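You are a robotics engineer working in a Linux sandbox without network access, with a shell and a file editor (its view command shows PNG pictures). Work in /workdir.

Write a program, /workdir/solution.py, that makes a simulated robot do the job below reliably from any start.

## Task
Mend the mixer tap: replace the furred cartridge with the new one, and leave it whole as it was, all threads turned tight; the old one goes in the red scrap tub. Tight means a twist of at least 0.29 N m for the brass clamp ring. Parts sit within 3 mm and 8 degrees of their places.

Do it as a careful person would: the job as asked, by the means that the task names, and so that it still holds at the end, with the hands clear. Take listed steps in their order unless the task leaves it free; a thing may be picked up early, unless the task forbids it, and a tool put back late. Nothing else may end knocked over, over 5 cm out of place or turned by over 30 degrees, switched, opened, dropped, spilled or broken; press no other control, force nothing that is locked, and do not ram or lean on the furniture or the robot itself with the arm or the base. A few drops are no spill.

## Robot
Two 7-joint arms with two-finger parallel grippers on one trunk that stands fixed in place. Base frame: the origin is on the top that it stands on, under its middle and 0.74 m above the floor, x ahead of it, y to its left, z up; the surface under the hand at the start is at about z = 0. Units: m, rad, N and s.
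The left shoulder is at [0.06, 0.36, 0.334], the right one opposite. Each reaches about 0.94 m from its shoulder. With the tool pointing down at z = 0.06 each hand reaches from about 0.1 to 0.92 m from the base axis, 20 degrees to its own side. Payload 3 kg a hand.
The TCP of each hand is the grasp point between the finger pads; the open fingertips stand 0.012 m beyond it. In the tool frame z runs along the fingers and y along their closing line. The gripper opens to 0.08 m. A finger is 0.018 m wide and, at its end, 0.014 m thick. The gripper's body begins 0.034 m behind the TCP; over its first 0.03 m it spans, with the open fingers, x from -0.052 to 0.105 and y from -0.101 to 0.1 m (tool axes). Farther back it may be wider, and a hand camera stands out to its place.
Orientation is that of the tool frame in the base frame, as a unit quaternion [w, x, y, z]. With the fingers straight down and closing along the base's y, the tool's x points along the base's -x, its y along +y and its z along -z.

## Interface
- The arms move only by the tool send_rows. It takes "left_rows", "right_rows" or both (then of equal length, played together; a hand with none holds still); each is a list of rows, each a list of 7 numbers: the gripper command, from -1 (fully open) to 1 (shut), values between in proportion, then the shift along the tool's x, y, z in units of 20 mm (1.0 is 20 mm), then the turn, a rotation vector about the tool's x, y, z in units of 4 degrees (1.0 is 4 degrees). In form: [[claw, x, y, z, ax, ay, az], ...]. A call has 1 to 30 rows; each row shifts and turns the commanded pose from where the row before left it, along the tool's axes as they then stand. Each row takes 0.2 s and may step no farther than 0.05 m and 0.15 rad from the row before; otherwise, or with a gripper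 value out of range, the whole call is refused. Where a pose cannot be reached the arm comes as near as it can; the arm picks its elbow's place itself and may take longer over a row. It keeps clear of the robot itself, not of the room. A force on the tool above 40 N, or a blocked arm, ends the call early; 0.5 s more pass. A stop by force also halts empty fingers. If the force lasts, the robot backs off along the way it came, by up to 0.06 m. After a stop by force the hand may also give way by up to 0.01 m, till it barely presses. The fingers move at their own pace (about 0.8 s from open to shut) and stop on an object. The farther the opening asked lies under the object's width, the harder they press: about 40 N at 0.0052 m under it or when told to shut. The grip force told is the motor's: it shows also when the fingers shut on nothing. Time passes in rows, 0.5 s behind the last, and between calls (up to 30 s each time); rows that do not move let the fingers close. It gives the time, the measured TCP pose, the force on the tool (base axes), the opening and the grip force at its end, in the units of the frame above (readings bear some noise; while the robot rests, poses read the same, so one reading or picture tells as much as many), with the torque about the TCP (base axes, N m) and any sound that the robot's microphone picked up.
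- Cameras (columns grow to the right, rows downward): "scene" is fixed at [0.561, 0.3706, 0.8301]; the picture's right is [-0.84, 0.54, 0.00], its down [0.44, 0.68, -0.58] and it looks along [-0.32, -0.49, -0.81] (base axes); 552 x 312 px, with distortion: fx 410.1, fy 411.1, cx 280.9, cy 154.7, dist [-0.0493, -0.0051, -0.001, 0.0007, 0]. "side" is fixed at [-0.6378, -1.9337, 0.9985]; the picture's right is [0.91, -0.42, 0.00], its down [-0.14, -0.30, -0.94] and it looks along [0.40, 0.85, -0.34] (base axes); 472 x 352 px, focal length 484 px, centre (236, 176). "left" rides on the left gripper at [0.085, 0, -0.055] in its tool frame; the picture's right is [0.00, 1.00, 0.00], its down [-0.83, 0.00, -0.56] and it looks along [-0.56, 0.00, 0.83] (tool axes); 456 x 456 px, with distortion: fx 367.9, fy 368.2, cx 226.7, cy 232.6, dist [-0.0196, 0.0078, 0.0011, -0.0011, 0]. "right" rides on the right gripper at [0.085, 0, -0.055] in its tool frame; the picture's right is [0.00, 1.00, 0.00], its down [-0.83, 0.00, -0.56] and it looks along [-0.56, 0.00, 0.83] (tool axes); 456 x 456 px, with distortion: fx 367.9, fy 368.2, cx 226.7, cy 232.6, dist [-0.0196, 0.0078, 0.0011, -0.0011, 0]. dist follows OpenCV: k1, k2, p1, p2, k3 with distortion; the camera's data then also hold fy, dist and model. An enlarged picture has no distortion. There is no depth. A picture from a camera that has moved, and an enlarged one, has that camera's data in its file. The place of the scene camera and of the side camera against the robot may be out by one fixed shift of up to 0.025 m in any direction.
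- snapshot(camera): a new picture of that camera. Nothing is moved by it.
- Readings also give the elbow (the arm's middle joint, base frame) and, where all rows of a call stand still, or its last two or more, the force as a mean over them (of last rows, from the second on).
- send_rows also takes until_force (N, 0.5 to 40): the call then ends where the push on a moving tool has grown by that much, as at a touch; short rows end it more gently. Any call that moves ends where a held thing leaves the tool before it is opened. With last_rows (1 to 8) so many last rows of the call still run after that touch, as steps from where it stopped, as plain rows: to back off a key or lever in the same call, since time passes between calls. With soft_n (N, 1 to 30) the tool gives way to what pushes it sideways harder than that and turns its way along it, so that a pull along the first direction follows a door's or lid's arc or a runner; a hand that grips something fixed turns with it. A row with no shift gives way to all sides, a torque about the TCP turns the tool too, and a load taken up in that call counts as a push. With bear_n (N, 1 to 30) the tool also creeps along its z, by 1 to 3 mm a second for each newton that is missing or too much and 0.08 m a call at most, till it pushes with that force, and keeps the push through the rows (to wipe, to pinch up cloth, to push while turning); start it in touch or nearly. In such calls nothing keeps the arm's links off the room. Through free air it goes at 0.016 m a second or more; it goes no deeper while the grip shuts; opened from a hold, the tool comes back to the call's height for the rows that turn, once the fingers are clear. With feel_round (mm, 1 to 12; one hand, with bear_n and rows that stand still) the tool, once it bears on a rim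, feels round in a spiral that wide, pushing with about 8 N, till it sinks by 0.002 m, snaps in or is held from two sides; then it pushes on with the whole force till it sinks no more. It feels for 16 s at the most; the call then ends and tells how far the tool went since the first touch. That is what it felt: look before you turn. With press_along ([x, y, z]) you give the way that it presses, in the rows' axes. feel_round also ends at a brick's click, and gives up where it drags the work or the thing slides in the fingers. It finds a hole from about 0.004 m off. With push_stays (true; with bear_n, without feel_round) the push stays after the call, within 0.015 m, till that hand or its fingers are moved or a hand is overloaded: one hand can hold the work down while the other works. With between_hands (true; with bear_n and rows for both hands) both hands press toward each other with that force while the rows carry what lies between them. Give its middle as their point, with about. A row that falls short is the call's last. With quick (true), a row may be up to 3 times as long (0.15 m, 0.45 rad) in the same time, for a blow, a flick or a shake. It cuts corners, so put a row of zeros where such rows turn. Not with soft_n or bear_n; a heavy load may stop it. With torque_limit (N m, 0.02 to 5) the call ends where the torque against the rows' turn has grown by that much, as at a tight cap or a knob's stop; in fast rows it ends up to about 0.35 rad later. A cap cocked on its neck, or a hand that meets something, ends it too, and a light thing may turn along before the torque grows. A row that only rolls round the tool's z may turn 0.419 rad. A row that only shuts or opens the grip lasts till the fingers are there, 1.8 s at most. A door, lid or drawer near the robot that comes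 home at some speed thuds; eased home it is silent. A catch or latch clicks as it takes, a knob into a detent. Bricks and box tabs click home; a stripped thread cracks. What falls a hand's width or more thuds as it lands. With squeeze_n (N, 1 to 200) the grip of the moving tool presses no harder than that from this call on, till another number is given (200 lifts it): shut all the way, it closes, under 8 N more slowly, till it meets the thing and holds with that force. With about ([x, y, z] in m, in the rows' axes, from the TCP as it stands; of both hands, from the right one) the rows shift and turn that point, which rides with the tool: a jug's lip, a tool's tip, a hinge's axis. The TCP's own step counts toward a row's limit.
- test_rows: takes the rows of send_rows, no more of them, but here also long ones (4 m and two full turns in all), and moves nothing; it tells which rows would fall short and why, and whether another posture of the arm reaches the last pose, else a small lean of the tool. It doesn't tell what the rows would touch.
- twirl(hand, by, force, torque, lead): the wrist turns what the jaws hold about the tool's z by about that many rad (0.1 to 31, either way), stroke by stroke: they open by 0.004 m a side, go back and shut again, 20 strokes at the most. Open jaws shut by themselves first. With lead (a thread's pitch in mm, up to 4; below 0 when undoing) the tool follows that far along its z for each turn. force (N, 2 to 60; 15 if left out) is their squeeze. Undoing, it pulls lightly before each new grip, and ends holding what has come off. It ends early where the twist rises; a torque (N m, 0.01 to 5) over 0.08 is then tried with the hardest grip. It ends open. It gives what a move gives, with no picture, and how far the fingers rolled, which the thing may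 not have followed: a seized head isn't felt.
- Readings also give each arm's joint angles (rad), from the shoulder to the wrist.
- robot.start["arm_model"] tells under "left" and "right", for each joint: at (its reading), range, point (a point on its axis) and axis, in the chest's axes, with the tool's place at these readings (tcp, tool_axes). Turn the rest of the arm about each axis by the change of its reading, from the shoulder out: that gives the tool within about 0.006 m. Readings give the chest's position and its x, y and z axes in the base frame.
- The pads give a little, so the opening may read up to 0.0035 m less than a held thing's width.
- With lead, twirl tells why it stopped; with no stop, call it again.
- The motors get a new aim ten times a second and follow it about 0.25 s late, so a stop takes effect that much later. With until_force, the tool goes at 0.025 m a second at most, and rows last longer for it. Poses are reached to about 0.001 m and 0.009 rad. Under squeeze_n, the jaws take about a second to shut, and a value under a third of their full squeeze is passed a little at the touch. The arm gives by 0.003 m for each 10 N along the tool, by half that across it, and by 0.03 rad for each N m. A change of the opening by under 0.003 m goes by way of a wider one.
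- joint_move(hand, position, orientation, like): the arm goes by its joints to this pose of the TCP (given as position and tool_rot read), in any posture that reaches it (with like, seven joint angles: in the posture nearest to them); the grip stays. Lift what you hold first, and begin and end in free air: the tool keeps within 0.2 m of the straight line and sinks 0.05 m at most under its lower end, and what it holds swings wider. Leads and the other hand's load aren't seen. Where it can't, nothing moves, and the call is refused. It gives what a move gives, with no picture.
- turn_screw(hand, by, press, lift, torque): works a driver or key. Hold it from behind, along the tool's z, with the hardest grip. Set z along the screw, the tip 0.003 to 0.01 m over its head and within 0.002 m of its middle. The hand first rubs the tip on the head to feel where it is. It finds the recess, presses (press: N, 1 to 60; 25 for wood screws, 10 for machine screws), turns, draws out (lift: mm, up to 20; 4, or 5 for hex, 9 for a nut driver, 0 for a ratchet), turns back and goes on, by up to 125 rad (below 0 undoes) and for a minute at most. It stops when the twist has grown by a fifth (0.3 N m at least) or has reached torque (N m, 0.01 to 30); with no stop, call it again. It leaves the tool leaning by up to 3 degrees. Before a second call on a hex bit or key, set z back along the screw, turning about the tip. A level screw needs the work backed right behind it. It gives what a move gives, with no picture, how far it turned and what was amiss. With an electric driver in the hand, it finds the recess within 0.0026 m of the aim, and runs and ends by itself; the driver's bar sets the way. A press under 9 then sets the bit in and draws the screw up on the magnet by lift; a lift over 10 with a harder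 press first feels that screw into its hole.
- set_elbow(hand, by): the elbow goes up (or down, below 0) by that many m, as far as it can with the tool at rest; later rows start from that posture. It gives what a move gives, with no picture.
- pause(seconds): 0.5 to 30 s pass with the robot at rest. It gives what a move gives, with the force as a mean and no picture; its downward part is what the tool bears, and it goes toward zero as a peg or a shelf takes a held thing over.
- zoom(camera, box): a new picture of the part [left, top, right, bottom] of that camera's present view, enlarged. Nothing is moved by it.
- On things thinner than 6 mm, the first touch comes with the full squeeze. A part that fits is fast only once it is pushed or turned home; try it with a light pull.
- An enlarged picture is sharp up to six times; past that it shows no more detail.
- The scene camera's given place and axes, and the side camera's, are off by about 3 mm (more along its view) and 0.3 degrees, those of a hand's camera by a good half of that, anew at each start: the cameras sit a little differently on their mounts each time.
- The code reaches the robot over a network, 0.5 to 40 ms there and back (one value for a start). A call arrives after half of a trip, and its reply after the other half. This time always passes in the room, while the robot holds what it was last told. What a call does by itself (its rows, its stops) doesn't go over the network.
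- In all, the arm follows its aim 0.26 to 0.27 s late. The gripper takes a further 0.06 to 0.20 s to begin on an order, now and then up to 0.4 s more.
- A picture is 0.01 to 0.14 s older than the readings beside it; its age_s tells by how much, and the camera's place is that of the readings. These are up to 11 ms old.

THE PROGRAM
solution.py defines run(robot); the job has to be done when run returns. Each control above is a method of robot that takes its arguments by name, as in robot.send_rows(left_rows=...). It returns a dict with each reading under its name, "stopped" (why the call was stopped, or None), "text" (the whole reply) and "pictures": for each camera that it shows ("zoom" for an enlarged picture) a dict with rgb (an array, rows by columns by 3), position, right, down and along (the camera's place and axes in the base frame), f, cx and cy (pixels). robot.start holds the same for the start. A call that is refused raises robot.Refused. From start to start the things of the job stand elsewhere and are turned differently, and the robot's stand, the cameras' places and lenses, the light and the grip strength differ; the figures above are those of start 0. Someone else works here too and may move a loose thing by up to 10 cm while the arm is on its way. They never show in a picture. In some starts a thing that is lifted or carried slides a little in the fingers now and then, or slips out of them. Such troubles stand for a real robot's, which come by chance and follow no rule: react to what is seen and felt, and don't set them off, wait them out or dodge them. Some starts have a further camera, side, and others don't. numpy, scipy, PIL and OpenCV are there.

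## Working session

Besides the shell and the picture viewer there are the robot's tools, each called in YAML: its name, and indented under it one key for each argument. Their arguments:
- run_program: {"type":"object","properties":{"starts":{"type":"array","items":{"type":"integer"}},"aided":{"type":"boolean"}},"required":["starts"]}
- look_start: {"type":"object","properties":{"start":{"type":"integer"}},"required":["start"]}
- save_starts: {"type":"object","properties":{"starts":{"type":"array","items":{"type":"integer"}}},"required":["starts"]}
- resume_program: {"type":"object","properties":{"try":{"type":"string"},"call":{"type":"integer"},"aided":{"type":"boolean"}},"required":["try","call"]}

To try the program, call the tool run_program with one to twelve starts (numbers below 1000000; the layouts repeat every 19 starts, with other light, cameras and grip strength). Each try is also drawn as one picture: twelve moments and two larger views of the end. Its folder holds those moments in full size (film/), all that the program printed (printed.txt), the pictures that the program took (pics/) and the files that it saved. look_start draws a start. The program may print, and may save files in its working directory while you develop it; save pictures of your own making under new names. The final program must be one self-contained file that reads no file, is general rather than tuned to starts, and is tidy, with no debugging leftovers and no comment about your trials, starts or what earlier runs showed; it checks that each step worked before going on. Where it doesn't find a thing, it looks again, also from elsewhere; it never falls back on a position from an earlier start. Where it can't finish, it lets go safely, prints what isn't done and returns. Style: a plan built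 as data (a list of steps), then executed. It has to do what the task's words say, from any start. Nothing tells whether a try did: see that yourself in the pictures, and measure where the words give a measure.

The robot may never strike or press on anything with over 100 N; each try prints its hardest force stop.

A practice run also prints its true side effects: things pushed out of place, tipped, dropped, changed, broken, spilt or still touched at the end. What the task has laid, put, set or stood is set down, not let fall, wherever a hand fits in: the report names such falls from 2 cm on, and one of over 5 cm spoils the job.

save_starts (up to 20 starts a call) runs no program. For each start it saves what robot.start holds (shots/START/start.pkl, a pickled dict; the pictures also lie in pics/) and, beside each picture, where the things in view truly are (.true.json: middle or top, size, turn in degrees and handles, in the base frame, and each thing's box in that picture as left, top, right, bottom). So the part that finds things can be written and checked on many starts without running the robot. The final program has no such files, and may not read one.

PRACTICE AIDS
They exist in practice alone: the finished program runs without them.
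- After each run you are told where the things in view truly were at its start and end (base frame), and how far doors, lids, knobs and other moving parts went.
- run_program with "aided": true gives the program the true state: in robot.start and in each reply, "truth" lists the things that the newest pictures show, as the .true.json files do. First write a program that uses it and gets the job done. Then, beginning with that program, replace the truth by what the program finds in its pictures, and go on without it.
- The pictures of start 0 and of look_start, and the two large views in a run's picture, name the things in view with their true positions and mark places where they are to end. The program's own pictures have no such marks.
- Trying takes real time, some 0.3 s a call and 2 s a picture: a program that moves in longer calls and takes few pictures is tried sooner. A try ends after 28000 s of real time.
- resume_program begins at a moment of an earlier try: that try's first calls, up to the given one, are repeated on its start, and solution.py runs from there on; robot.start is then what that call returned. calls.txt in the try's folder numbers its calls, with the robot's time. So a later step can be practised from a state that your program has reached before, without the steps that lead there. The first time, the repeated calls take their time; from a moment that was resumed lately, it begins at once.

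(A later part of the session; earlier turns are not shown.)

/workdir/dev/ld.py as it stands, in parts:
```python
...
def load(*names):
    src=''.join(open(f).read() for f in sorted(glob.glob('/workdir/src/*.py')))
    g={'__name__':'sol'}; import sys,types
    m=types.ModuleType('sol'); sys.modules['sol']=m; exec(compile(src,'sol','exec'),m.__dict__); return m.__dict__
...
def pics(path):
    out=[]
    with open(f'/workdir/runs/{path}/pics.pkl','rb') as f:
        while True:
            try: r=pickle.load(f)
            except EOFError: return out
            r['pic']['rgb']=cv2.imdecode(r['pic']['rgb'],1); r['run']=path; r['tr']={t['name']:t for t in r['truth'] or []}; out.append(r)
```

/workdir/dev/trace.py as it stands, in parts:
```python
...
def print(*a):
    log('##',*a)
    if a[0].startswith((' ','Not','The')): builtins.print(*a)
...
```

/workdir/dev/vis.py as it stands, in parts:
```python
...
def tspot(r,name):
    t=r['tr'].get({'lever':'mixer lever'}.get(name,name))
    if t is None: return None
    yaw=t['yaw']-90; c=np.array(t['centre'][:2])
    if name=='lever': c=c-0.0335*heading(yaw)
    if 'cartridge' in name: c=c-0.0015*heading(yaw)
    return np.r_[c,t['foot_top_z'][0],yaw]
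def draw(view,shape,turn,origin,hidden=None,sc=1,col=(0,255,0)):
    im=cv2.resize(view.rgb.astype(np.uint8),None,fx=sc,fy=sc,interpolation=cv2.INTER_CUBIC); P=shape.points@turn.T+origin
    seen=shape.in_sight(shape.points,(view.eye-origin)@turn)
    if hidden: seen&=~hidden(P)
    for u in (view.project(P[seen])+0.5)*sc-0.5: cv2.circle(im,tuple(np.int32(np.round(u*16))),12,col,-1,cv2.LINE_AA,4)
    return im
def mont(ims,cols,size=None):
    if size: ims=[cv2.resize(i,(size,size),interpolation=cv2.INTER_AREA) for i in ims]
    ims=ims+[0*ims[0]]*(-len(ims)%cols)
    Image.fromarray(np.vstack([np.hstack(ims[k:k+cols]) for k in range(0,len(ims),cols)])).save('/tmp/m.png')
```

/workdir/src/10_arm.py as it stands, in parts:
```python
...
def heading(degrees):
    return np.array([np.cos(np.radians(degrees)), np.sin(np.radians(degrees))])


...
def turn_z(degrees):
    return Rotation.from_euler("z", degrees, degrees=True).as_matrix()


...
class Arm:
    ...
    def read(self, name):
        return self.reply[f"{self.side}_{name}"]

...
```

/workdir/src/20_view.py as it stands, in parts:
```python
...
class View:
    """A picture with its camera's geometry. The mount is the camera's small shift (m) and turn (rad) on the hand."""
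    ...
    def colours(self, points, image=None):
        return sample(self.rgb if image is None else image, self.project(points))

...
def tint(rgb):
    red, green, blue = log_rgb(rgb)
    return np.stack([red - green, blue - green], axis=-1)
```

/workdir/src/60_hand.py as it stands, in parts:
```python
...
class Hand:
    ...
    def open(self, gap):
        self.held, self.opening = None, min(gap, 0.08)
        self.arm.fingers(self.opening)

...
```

View /tmp/m.png

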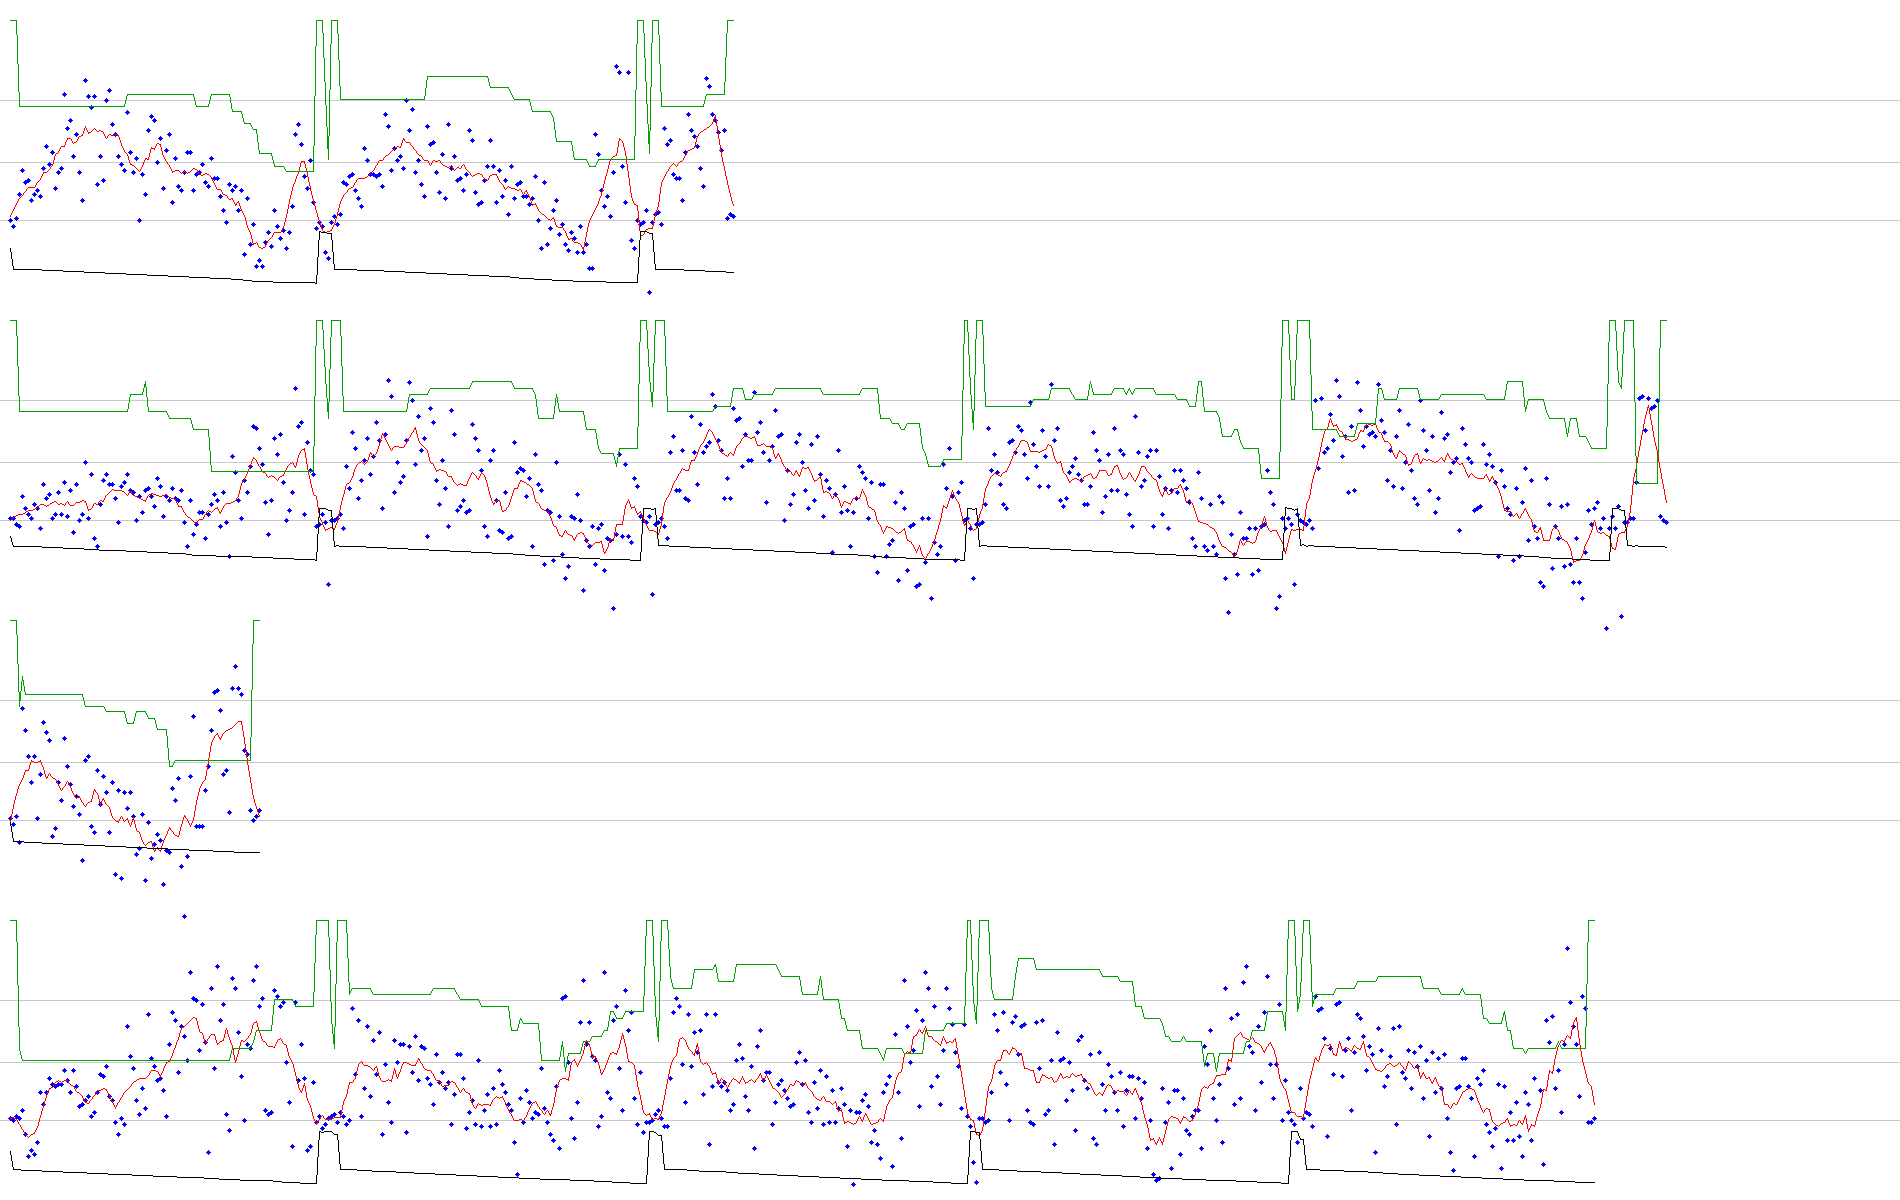

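```bash
cd /workdir; grep -l "torque=0.45" runs/*/solution.py; for f in $(grep -l "torque=0.45" runs/*/solution.py); do head -24 $(dirname $f)/printed.txt | cut -c1-330; done
```

```text
runs/013_start0/solution.py
```

```bash
cd /workdir; ls -la runs/013_start0 runs/012_start0 runs/011_start0; cat runs/013_start0/calls.txt | tail -70 | head -30; tail -n +1 runs/013_start0/log* 2>/dev/null | head -30 | cut -c1-300
```

```text
runs/011_start0:
total 1160
drwxr-xr-x  4 agent agent    4096 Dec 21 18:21 .
drwxr-xr-x 34 agent agent    4096 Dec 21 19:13 ..
-rw-r--r--  1 agent agent    6893 Jan  1  1970 calls.txt
drwxr-xr-x  2 agent agent    4096 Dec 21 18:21 film
-rw-r--r--  1 agent agent 1150506 Jan  1  1970 film.png
-rw-r--r--  1 agent agent    3275 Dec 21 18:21 log.txt
drwxr-xr-x  2 agent agent    4096 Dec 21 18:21 pics
-rw-r--r--  1 agent agent       0 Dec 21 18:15 printed.txt
-rw-r--r--  1 agent agent    7002 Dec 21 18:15 solution.py

runs/012_start0:
total 1112
drwxr-xr-x  4 agent agent    4096 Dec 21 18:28 .
drwxr-xr-x 34 agent agent    4096 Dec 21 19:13 ..
-rw-r--r--  1 agent agent    8181 Jan  1  1970 calls.txt
drwxr-xr-x  2 agent agent    4096 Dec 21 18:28 film
-rw-r--r--  1 agent agent 1096175 Jan  1  1970 film.png
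-rw-r--r--  1 agent agent    6871 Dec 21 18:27 log.txt
drwxr-xr-x  2 agent agent    4096 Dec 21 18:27 pics
-rw-r--r--  1 agent agent       0 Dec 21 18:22 printed.txt
-rw-r--r--  1 agent agent    6572 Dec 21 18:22 solution.py

runs/013_start0:
total 1088
drwxr-xr-x  4 agent agent    4096 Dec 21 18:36 .
drwxr-xr-x 34 agent agent    4096 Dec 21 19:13 ..
-rw-r--r--  1 agent agent    7719 Jan  1  1970 calls.txt
drwxr-xr-x  2 agent agent    4096 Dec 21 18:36 film
-rw-r--r--  1 agent agent 1070821 Jan  1  1970 film.png
-rw-r--r--  1 agent agent    6258 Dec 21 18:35 log.txt
drwxr-xr-x  2 agent agent    4096 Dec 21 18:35 pics
-rw-r--r--  1 agent agent       0 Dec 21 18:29 printed.txt
-rw-r--r--  1 agent agent    7897 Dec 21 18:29 solution.py
307 538.3 s send_rows
308 539.5 s send_rows
309 540.6 s send_rows
310 541.8 s send_rows
311 543.0 s send_rows
312 544.1 s send_rows
313 545.3 s send_rows
314 545.3 s snapshot
315 547.0 s send_rows
316 548.1 s send_rows
317 548.2 s snapshot
318 549.1 s send_rows
319 552.1 s send_rows
320 552.2 s snapshot
321 553.7 s send_rows
322 554.5 s send_rows
323 555.2 s send_rows
324 556.0 s send_rows
325 556.9 s send_rows
326 557.6 s send_rows
327 559.2 s send_rows
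328 559.2 s snapshot
329 560.5 s send_rows
330 561.9 s send_rows
331 562.9 s send_rows
332 563.7 s send_rows
333 564.4 s send_rows
334 565.2 s send_rows
335 565.2 s snapshot
336 566.4 s send_rows
[twirl] t=427.5 p=[0.3397 0.0004 0.1221] yaw=128.4 F=[0.6, 0.1, -1.7] T=[0.01, 0.0, -0.01] gap=0.0711  
    | stops so far: 1, the hardest at 40 N
    | fingers rolled: 16.598
    | strokes: 6
    truth brass clamp ring [0.34, 0.0, 0.114] 69.0 0 [0.106, 0.122]
[twirl] t=477.1 p=[ 0.34 -0.    0.12] yaw=-64.9 F=[0.1, 0.2, -0.3] T=[0.02, 0.01, 0.0] gap=0.0713  the twist at the wrist rose to the torque asked for
    | stops so far: 1, the hardest at 40 N
    | fingers rolled: 3.194
    | strokes: 5
    | stopped: the twist at the wrist rose to the torque asked for
    truth brass clamp ring [0.34, 0.0, 0.113] -81.0 0 [0.105, 0.121]
[grip] t=478.8 p=[ 0.34   -0.      0.1199] yaw=-64.9 F=[0.4, -1.4, -1.0] T=[0.15, -0.26, 0.28] gap=0.0481  
    truth brass clamp ring [0.34, 0.0, 0.113] -81.0 0 [0.105, 0.121]
[0.44, -0.02, -0.22, 0.3, 0.15, -0.12, -0.33, 0.24] 0.05499999999999999
    truth brass clamp ring [0.34, 0.0, 0.113] -81.0 0 [0.105, 0.121]
[0.39, -0.06, -0.08, 0.31, 0.3, 0.25, 0.3, 0.33] 0.21750000000000003
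    truth brass clamp ring [0.34, 0.0, 0.113] -81.0 0 [0.105, 0.121]
[0.18, -0.18, -0.04, 0.3, -0.3, 0.26, -0.14, 0.02] 0.012500000000000004
    truth brass clamp ring [0.34, 0.0, 0.113] -81.0 0 [0.105, 0.121]
    truth red stop ring [0.199, 0.071, 0.005] -90.0 0 [0.0, 0.009]
[grip] t=516.8 p=[0.199  0.0717 0.0138] yaw=0.1 F=[0.6, -0.2, -0.3] T=[-0.03, -0.05, -0.01] gap=0.0342  
    truth red stop ring [0.199, 0.072, 0.005] -90.0 0 [0.0, 0.009]
    truth red stop ring [0.341, 0.001, 0.16] -90.0 1 [0.156, 0.165]
[red] t=524.3 p=[0.3401 0.0006 0.1655] yaw=0.3 F=[0.3, -0.3, -0.5] T=[-0.02, 0.02, 0.02] gap=0.0342  
[red] t=525.5 p=[0.34   0.0004 0.1614] yaw=0.3 F=[0.2, 0.2, 0.3] T=[-0.01, -0.02, 0.01] gap=0.0342  
[red] t=526.6 p=[0.3407 0.0001 0.1571] yaw=0.3 F=[0.8, -0.2, -0.2] T=[0.01, -0.01, 0.03] gap=0.0342  
[red] t=527.8 p=[0.3413 0.0009 0.1531] yaw=0.3 F=[-0.1, 0.9, 0.3] T=[-0.03, -0.02, 0.02] gap=0.0342  
[red] t=529.0 p=[0.34   0.0011 0.1494] yaw=0.3 F=[-1.8, -1.2, 1.7] T=[-0.02, 0.07, 0.03] gap=0.0342  
[red] t=530.1 p=[0.3396 0.0007 0.1448] yaw=0.3 F=[-1.9, -2.6, 0.3] T=[-0.04, 0.03, 0.05] gap=0.0342  
[red] t=531.3 p=[0.3395 0.0008 0.1409] yaw=0.3 F=[-2.2, -2.6, 0.6] T=[-0.04, 0.06, 0.01] gap=0.0342  
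```

```bash
cd /workdir; cat > /tmp/a.py <<'E'
exec(open('dev/vis.py').read())
R=[]
for p in ['015_start0']+[f'016_start{s}' for s in (1,2,3,4,5,7,8)]: R+=pics(p)
pickle.dump(R,open('/tmp/R.pkl','wb'))
f=[r for r in R if r['tag']=='close lever' and r['kind']=='snapshot']+[r for r in R if r['held']=='lever']
print(len(f))
ims=[]
for r in f:
    t=tspot(r,'lever'); v=View(r['pic'],r['mount'])
    print(r['run'],r['tag'],t,r['tr']['mixer lever']['size'],r['tr']['mixer lever']['tilt'])
    ims.append(draw(v,LEVER,turn_z(t[3]),t[:3],sc=1))
mont(ims[:15],5,400)
E
python3 /tmp/a.py
```

```text
22
016_start1 close lever [  0.3   -0.22   0.   -37.  ] [0.042, 0.109, 0.033] 0
016_start2 close lever [   0.2    -0.18    0.   -240.  ] [0.042, 0.109, 0.033] 0
016_start3 close lever [   0.26   -0.14    0.   -226.  ] [0.042, 0.109, 0.033] 0
016_start5 close lever [   0.34    0.26    0.   -197.  ] [0.042, 0.109, 0.033] 0
016_start8 close lever [   0.2   -0.2    0.  -261. ] [0.042, 0.109, 0.033] 0
015_start0 hand over table [   0.38    0.16    0.06 -210.  ] [0.042, 0.109, 0.033] 0
016_start1 hand over table [  0.3   -0.22   0.06 -37.  ] [0.042, 0.109, 0.033] 0
016_start1 hand gripped [  0.3   -0.22   0.   -37.  ] [0.042, 0.109, 0.033] 0
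016_start2 hand over table [   0.2    -0.18    0.06 -240.  ] [0.042, 0.109, 0.033] 1
016_start2 hand gripped [   0.2    -0.18    0.   -240.  ] [0.042, 0.109, 0.033] 0
016_start2 hand over tap [ 0.01 -0.15  0.18  0.  ] [0.042, 0.109, 0.033] 0
016_start3 hand over table [   0.26   -0.14    0.06 -226.  ] [0.042, 0.109, 0.033] 0
016_start3 hand gripped [   0.26   -0.14    0.   -226.  ] [0.042, 0.109, 0.033] 0
016_start3 hand over tap [   0.34    0.      0.18 -180.  ] [0.042, 0.109, 0.033] 0
016_start4 hand over table [  0.26  -0.22   0.06 -36.  ] [0.042, 0.109, 0.033] 0
016_start5 hand over table [   0.34    0.26    0.06 -197.  ] [0.042, 0.109, 0.033] 0
016_start5 hand gripped [   0.34    0.26    0.   -197.  ] [0.042, 0.109, 0.033] 0
016_start5 hand over tap [   0.34    0.1     0.19 -180.  ] [0.042, 0.109, 0.033] 0
016_start7 hand over table [   0.34   -0.16    0.06 -200.  ] [0.042, 0.109, 0.033] 0
016_start8 hand over table [   0.2    -0.2     0.06 -261.  ] [0.042, 0.109, 0.033] 1
016_start8 hand gripped [   0.2   -0.2    0.  -261. ] [0.042, 0.109, 0.033] 0
016_start8 hand over tap [ 0.01 -0.15  0.18  0.  ] [0.042, 0.109, 0.033] 0
```

View /tmp/m.png

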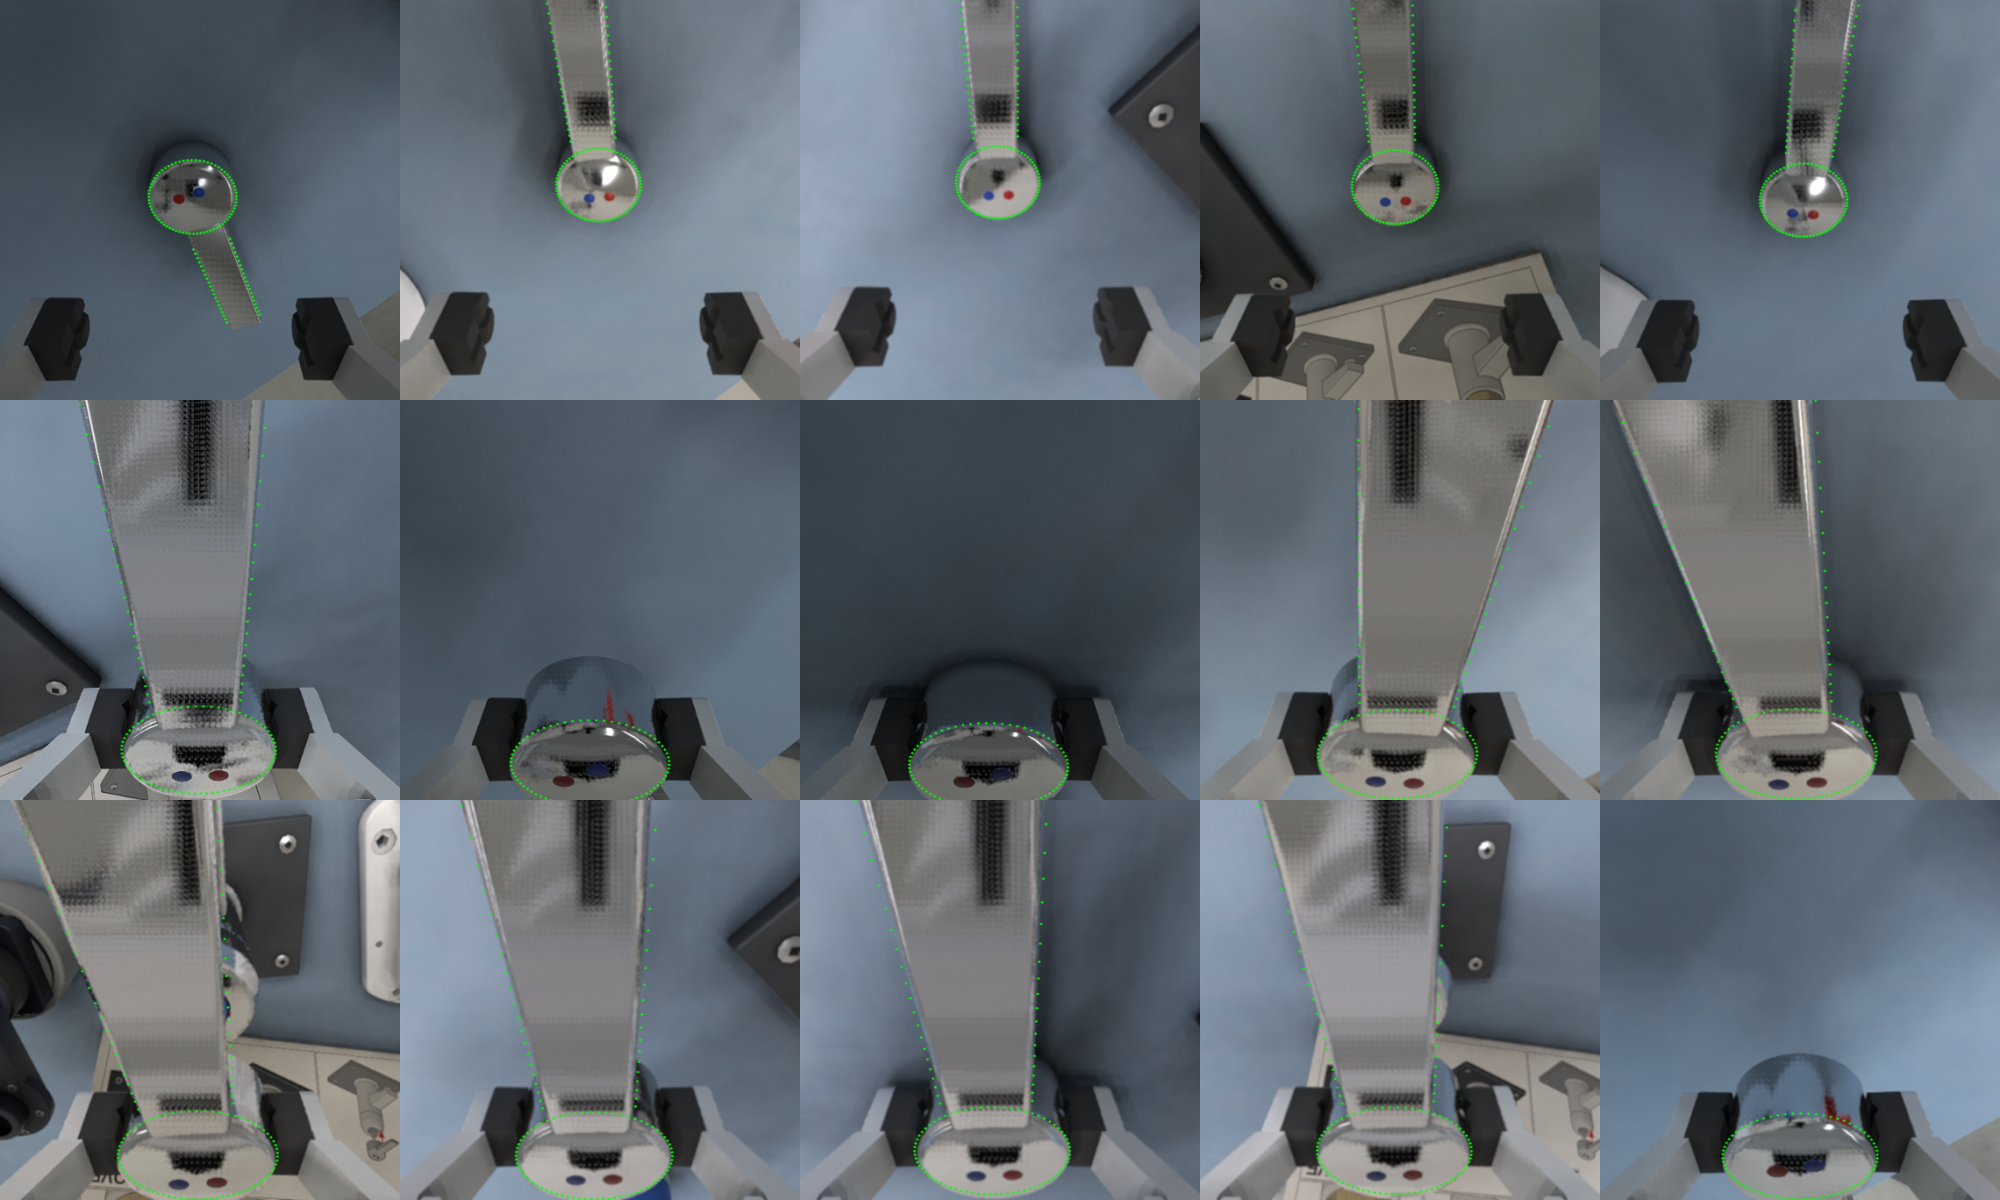

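```bash
cd /workdir; cat > /tmp/a.py <<'E'
exec(open('dev/vis.py').read())
R=pickle.load(open('/tmp/R.pkl','rb'))
tops={'lever':(0.012,0.025),'chrome dome':(0.019,0.035),'red stop ring':(0.015,0.01),'brass clamp ring':(0.018,0.017),'new cartridge':(0.015,0.04)}
for r in R:
    if r['tag'].startswith(('close','find')):
        name=r['tag'].split(' ',1)[1]; t=tspot(r,name); v=View(r['pic'],r['mount'])
        if t is None: continue
        ring=lambda rad,z: np.array([[*(t[:2]+rad*heading(a)),z] for a in range(0,360,10)])
        c=v.colours(ring(*tops[name])); o=v.colours(ring(0.04,0))
        if r['run'][-1] in '1258': print(r['run'][4:],r['tag'].ljust(24),r['kind'][:4],'table',r['tint'],'seen',np.median(tint(o),axis=0),'part',np.median(tint(c),axis=0),np.std(tint(c),axis=0),np.median(c,axis=0))
E
python3 /tmp/a.py
```

```text
start1 find new cartridge       snap table [-0.15  0.12] seen [-0.14  0.11] part [-0.31  0.45] [0.06 0.04] [ 43.93  62.82 103.63]
start1 close new cartridge      snap table [-0.15  0.12] seen [-0.14  0.12] part [-0.42  0.52] [0.15 0.26] [32.5  45.35 83.55]
start1 close new cartridge      zoom table [-0.15  0.12] seen [-0.14  0.12] part [-0.4   0.53] [0.16 0.29] [ 40.36  59.66 107.36]
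start1 find brass clamp ring    snap table [-0.15  0.12] seen [-0.14  0.11] part [ 0.19 -0.75] [0.01 0.02] [149.3  121.71  53.43]
start1 close brass clamp ring   snap table [-0.15  0.12] seen [-0.14  0.11] part [ 0.21 -0.76] [0.01 0.02] [135.63 107.77  45.86]
start1 close brass clamp ring   zoom table [-0.15  0.12] seen [-0.15  0.11] part [ 0.19 -0.76] [0.02 0.02] [173.53 141.73  62.26]
start1 find red stop ring       snap table [-0.15  0.12] seen [-0.14  0.11] part [ 0.94 -0.04] [0.1  0.02] [120.65  41.08  38.64]
start1 close red stop ring      snap table [-0.15  0.12] seen [-0.14  0.11] part [ 1.07 -0.08] [0.07 0.02] [120.2   36.67  32.71]
start1 close red stop ring      zoom table [-0.15  0.12] seen [-0.15  0.11] part [ 1.09 -0.08] [0.08 0.02] [140.31  41.62  37.38]
start1 find chrome dome         snap table [-0.15  0.12] seen [-0.14  0.11] part [-0.02 -0.01] [0.01 0.02] [85.15 87.84 86.81]
start1 close chrome dome        snap table [-0.15  0.12] seen [-0.13  0.1 ] part [-0.02 -0.02] [0.01 0.02] [86.57 89.58 90.4 ]
start1 close chrome dome        zoom table [-0.15  0.12] seen [-0.14  0.1 ] part [-0.02 -0.02] [0.01 0.02] [103.71 107.64 107.08]
start1 find lever               snap table [-0.15  0.12] seen [-0.14  0.11] part [-0.02 -0.01] [0.01 0.02] [83.44 85.91 83.03]
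start1 close lever              snap table [-0.15  0.12] seen [-0.13  0.1 ] part [-0.01 -0.04] [0.01 0.02] [76.21 78.45 77.42]
start1 close lever              zoom table [-0.15  0.12] seen [-0.14  0.1 ] part [-0.02 -0.03] [0.01 0.02] [94.8  96.87 95.68]
start2 find new cartridge       snap table [-0.1   0.08] seen [-0.1   0.09] part [-0.3   0.45] [0.06 0.04] [ 54.92  77.64 127.82]
start2 close new cartridge      snap table [-0.1   0.08] seen [-0.09  0.09] part [-0.2   0.39] [0.12 0.23] [ 61.1   74.62 109.81]
start2 close new cartridge      zoom table [-0.1   0.08] seen [-0.09  0.08] part [-0.21  0.4 ] [0.13 0.27] [ 70.44  85.5  124.4 ]
start2 find brass clamp ring    snap table [-0.1   0.08] seen [-0.1   0.09] part [ 0.23 -0.79] [0.01 0.01] [191.16 151.06  64.69]
start2 close brass clamp ring   snap table [-0.1   0.08] seen [-0.1   0.08] part [ 0.26 -0.83] [0.01 0.01] [127.47  96.22  37.16]
start2 close brass clamp ring   zoom table [-0.1   0.08] seen [-0.1   0.08] part [ 0.25 -0.82] [0.01 0.01] [168.54 129.05  52.36]
start2 find red stop ring       snap table [-0.1   0.08] seen [-0.1   0.09] part [ 0.94 -0.06] [0.08 0.02] [185.08  68.43  64.51]
start2 close red stop ring      snap table [-0.1   0.08] seen [-0.11  0.08] part [ 1.14 -0.13] [0.03 0.02] [153.15  44.39  38.23]
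start2 close red stop ring      zoom table [-0.1   0.08] seen [-0.11  0.08] part [ 1.14 -0.12] [0.03 0.02] [195.53  57.82  49.48]
start2 find chrome dome         snap table [-0.1   0.08] seen [-0.09  0.08] part [ 0.02 -0.05] [0.01 0.02] [131.47 127.72 120.67]
start2 close chrome dome        snap table [-0.1   0.08] seen [-0.1   0.07] part [ 0.02 -0.05] [0.01 0.02] [137.62 134.49 129.23]
start2 close chrome dome        zoom table [-0.1   0.08] seen [-0.1   0.08] part [ 0.02 -0.05] [0.01 0.02] [162.83 159.84 151.09]
start2 find lever               snap table [-0.1   0.08] seen [-0.1   0.09] part [ 0.02 -0.05] [0.01 0.02] [148.13 143.37 133.7 ]
start2 find lever               snap table [-0.1   0.08] seen [-0.1   0.08] part [ 0.02 -0.04] [0.02 0.02] [126.91 121.59 115.17]
start2 close lever              snap table [-0.1   0.08] seen [-0.1   0.08] part [ 0.02 -0.05] [0.01 0.02] [138.54 136.01 131.52]
start2 close lever              zoom table [-0.1   0.08] seen [-0.1   0.08] part [ 0.02 -0.05] [0.01 0.02] [178.07 175.91 168.68]
start5 find new cartridge       snap table [-0.1   0.07] seen [-0.11  0.08] part [-0.32  0.45] [0.06 0.05] [38.15 56.38 93.93]
start5 close new cartridge      snap table [-0.1   0.07] seen [-0.1   0.07] part [-0.17  0.36] [0.13 0.24] [ 58.04  71.11 100.77]
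start5 close new cartridge      zoom table [-0.1   0.07] seen [-0.1   0.07] part [-0.18  0.37] [0.14 0.26] [ 64.28  78.83 111.49]
start5 find brass clamp ring    snap table [-0.1   0.07] seen [-0.11  0.07] part [ 0.25 -0.81] [0.01 0.02] [116.01  89.38  34.71]
start5 close brass clamp ring   snap table [-0.1   0.07] seen [-0.1   0.07] part [ 0.25 -0.85] [0.01 0.02] [107.09  81.52  30.02]
start5 close brass clamp ring   zoom table [-0.1   0.07] seen [-0.1   0.07] part [ 0.25 -0.84] [0.01 0.01] [123.93  93.73  35.8 ]
start5 find red stop ring       snap table [-0.1   0.07] seen [-0.11  0.08] part [ 1.06 -0.11] [0.03 0.01] [132.53  40.4   35.67]
start5 close red stop ring      snap table [-0.1   0.07] seen [-0.11  0.07] part [ 1.12 -0.13] [0.04 0.02] [123.95  35.3   29.85]
start5 close red stop ring      zoom table [-0.1   0.07] seen [-0.11  0.07] part [ 1.12 -0.13] [0.03 0.02] [148.01  43.33  37.14]
start5 find chrome dome         snap table [-0.1   0.07] seen [-0.1   0.07] part [ 0.02 -0.07] [0.01 0.03] [115.47 112.88 105.77]
start5 close chrome dome        snap table [-0.1   0.07] seen [-0.1   0.07] part [ 0.02 -0.07] [0.01 0.02] [102.87 100.73  95.06]
start5 close chrome dome        zoom table [-0.1   0.07] seen [-0.1   0.07] part [ 0.02 -0.06] [0.01 0.01] [116.69 114.3  108.91]
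start5 find lever               snap table [-0.1   0.07] seen [-0.1   0.07] part [ 0.02 -0.07] [0.01 0.02] [83.38 82.18 77.15]
start5 close lever              snap table [-0.1   0.07] seen [-0.1   0.06] part [ 0.02 -0.07] [0.01 0.01] [128.19 125.05 115.4 ]
start5 close lever              zoom table [-0.1   0.07] seen [-0.1   0.06] part [ 0.02 -0.07] [0.01 0.01] [143.63 140.34 129.95]
start8 find new cartridge       snap table [-0.12  0.11] seen [-0.13  0.12] part [-0.32  0.48] [0.08 0.06] [ 43.58  64.38 108.65]
start8 close new cartridge      snap table [-0.12  0.11] seen [-0.13  0.12] part [-0.33  0.49] [0.16 0.24] [35.96 48.96 86.09]
start8 close new cartridge      zoom table [-0.12  0.11] seen [-0.13  0.12] part [-0.36  0.5 ] [0.17 0.26] [ 52.16  71.04 105.76]
start8 find new cartridge       snap table [-0.12  0.11] seen [-0.12  0.12] part [-0.3   0.46] [0.06 0.04] [ 52.3   73.75 123.21]
start8 close new cartridge      snap table [-0.12  0.11] seen [-0.12  0.11] part [-0.21  0.4 ] [0.08 0.21] [ 61.05  79.76 123.11]
start8 close new cartridge      zoom table [-0.12  0.11] seen [-0.11  0.11] part [-0.22  0.4 ] [0.12 0.26] [ 73.84  95.12 144.72]
start8 find brass clamp ring    snap table [-0.12  0.11] seen [-0.12  0.11] part [ 0.22 -0.76] [0.01 0.01] [165.99 132.55  57.28]
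start8 close brass clamp ring   snap table [-0.12  0.11] seen [-0.12  0.11] part [ 0.23 -0.8 ] [0.01 0.01] [104.1   80.78  32.13]
start8 close brass clamp ring   zoom table [-0.12  0.11] seen [-0.13  0.11] part [ 0.23 -0.79] [0.01 0.01] [138.08 108.25  44.55]
start8 find red stop ring       snap table [-0.12  0.11] seen [-0.13  0.11] part [ 0.92 -0.03] [0.09 0.01] [160.73  60.23  58.06]
start8 close red stop ring      snap table [-0.12  0.11] seen [-0.13  0.11] part [ 1.11 -0.1 ] [0.03 0.02] [128.    37.04  33.05]
start8 close red stop ring      zoom table [-0.12  0.11] seen [-0.13  0.11] part [ 1.11 -0.09] [0.02 0.01] [159.47  47.31  42.47]
start8 find chrome dome         snap table [-0.12  0.11] seen [-0.12  0.11] part [-0.   -0.02] [0.01 0.02] [97.72 97.96 95.4 ]
start8 close chrome dome        snap table [-0.12  0.11] seen [-0.11  0.09] part [ 0.01 -0.02] [0.01 0.02] [118.81 118.53 115.71]
start8 close chrome dome        zoom table [-0.12  0.11] seen [-0.11  0.1 ] part [ 0.01 -0.02] [0.01 0.02] [125.71 125.09 123.87]
start8 find chrome dome         snap table [-0.12  0.11] seen [-0.12  0.11] part [ 0.   -0.02] [0.01 0.02] [109.94 109.22 106.45]
start8 close chrome dome        snap table [-0.12  0.11] seen [-0.11  0.1 ] part [ 0.   -0.02] [0.01 0.02] [130.72 130.31 129.56]
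start8 close chrome dome        zoom table [-0.12  0.11] seen [-0.11  0.1 ] part [ 0.   -0.02] [0.01 0.01] [162.56 161.57 159.09]
start8 find lever               snap table [-0.12  0.11] seen [-0.13  0.11] part [-0.   -0.01] [0.01 0.01] [115.84 114.67 113.21]
start8 close lever              snap table [-0.12  0.11] seen [-0.12  0.1 ] part [ 0.   -0.02] [0.01 0.02] [124.66 124.16 121.06]
start8 close lever              zoom table [-0.12  0.11] seen [-0.12  0.1 ] part [ 0.   -0.02] [0.01 0.02] [161.14 160.84 155.33]
```

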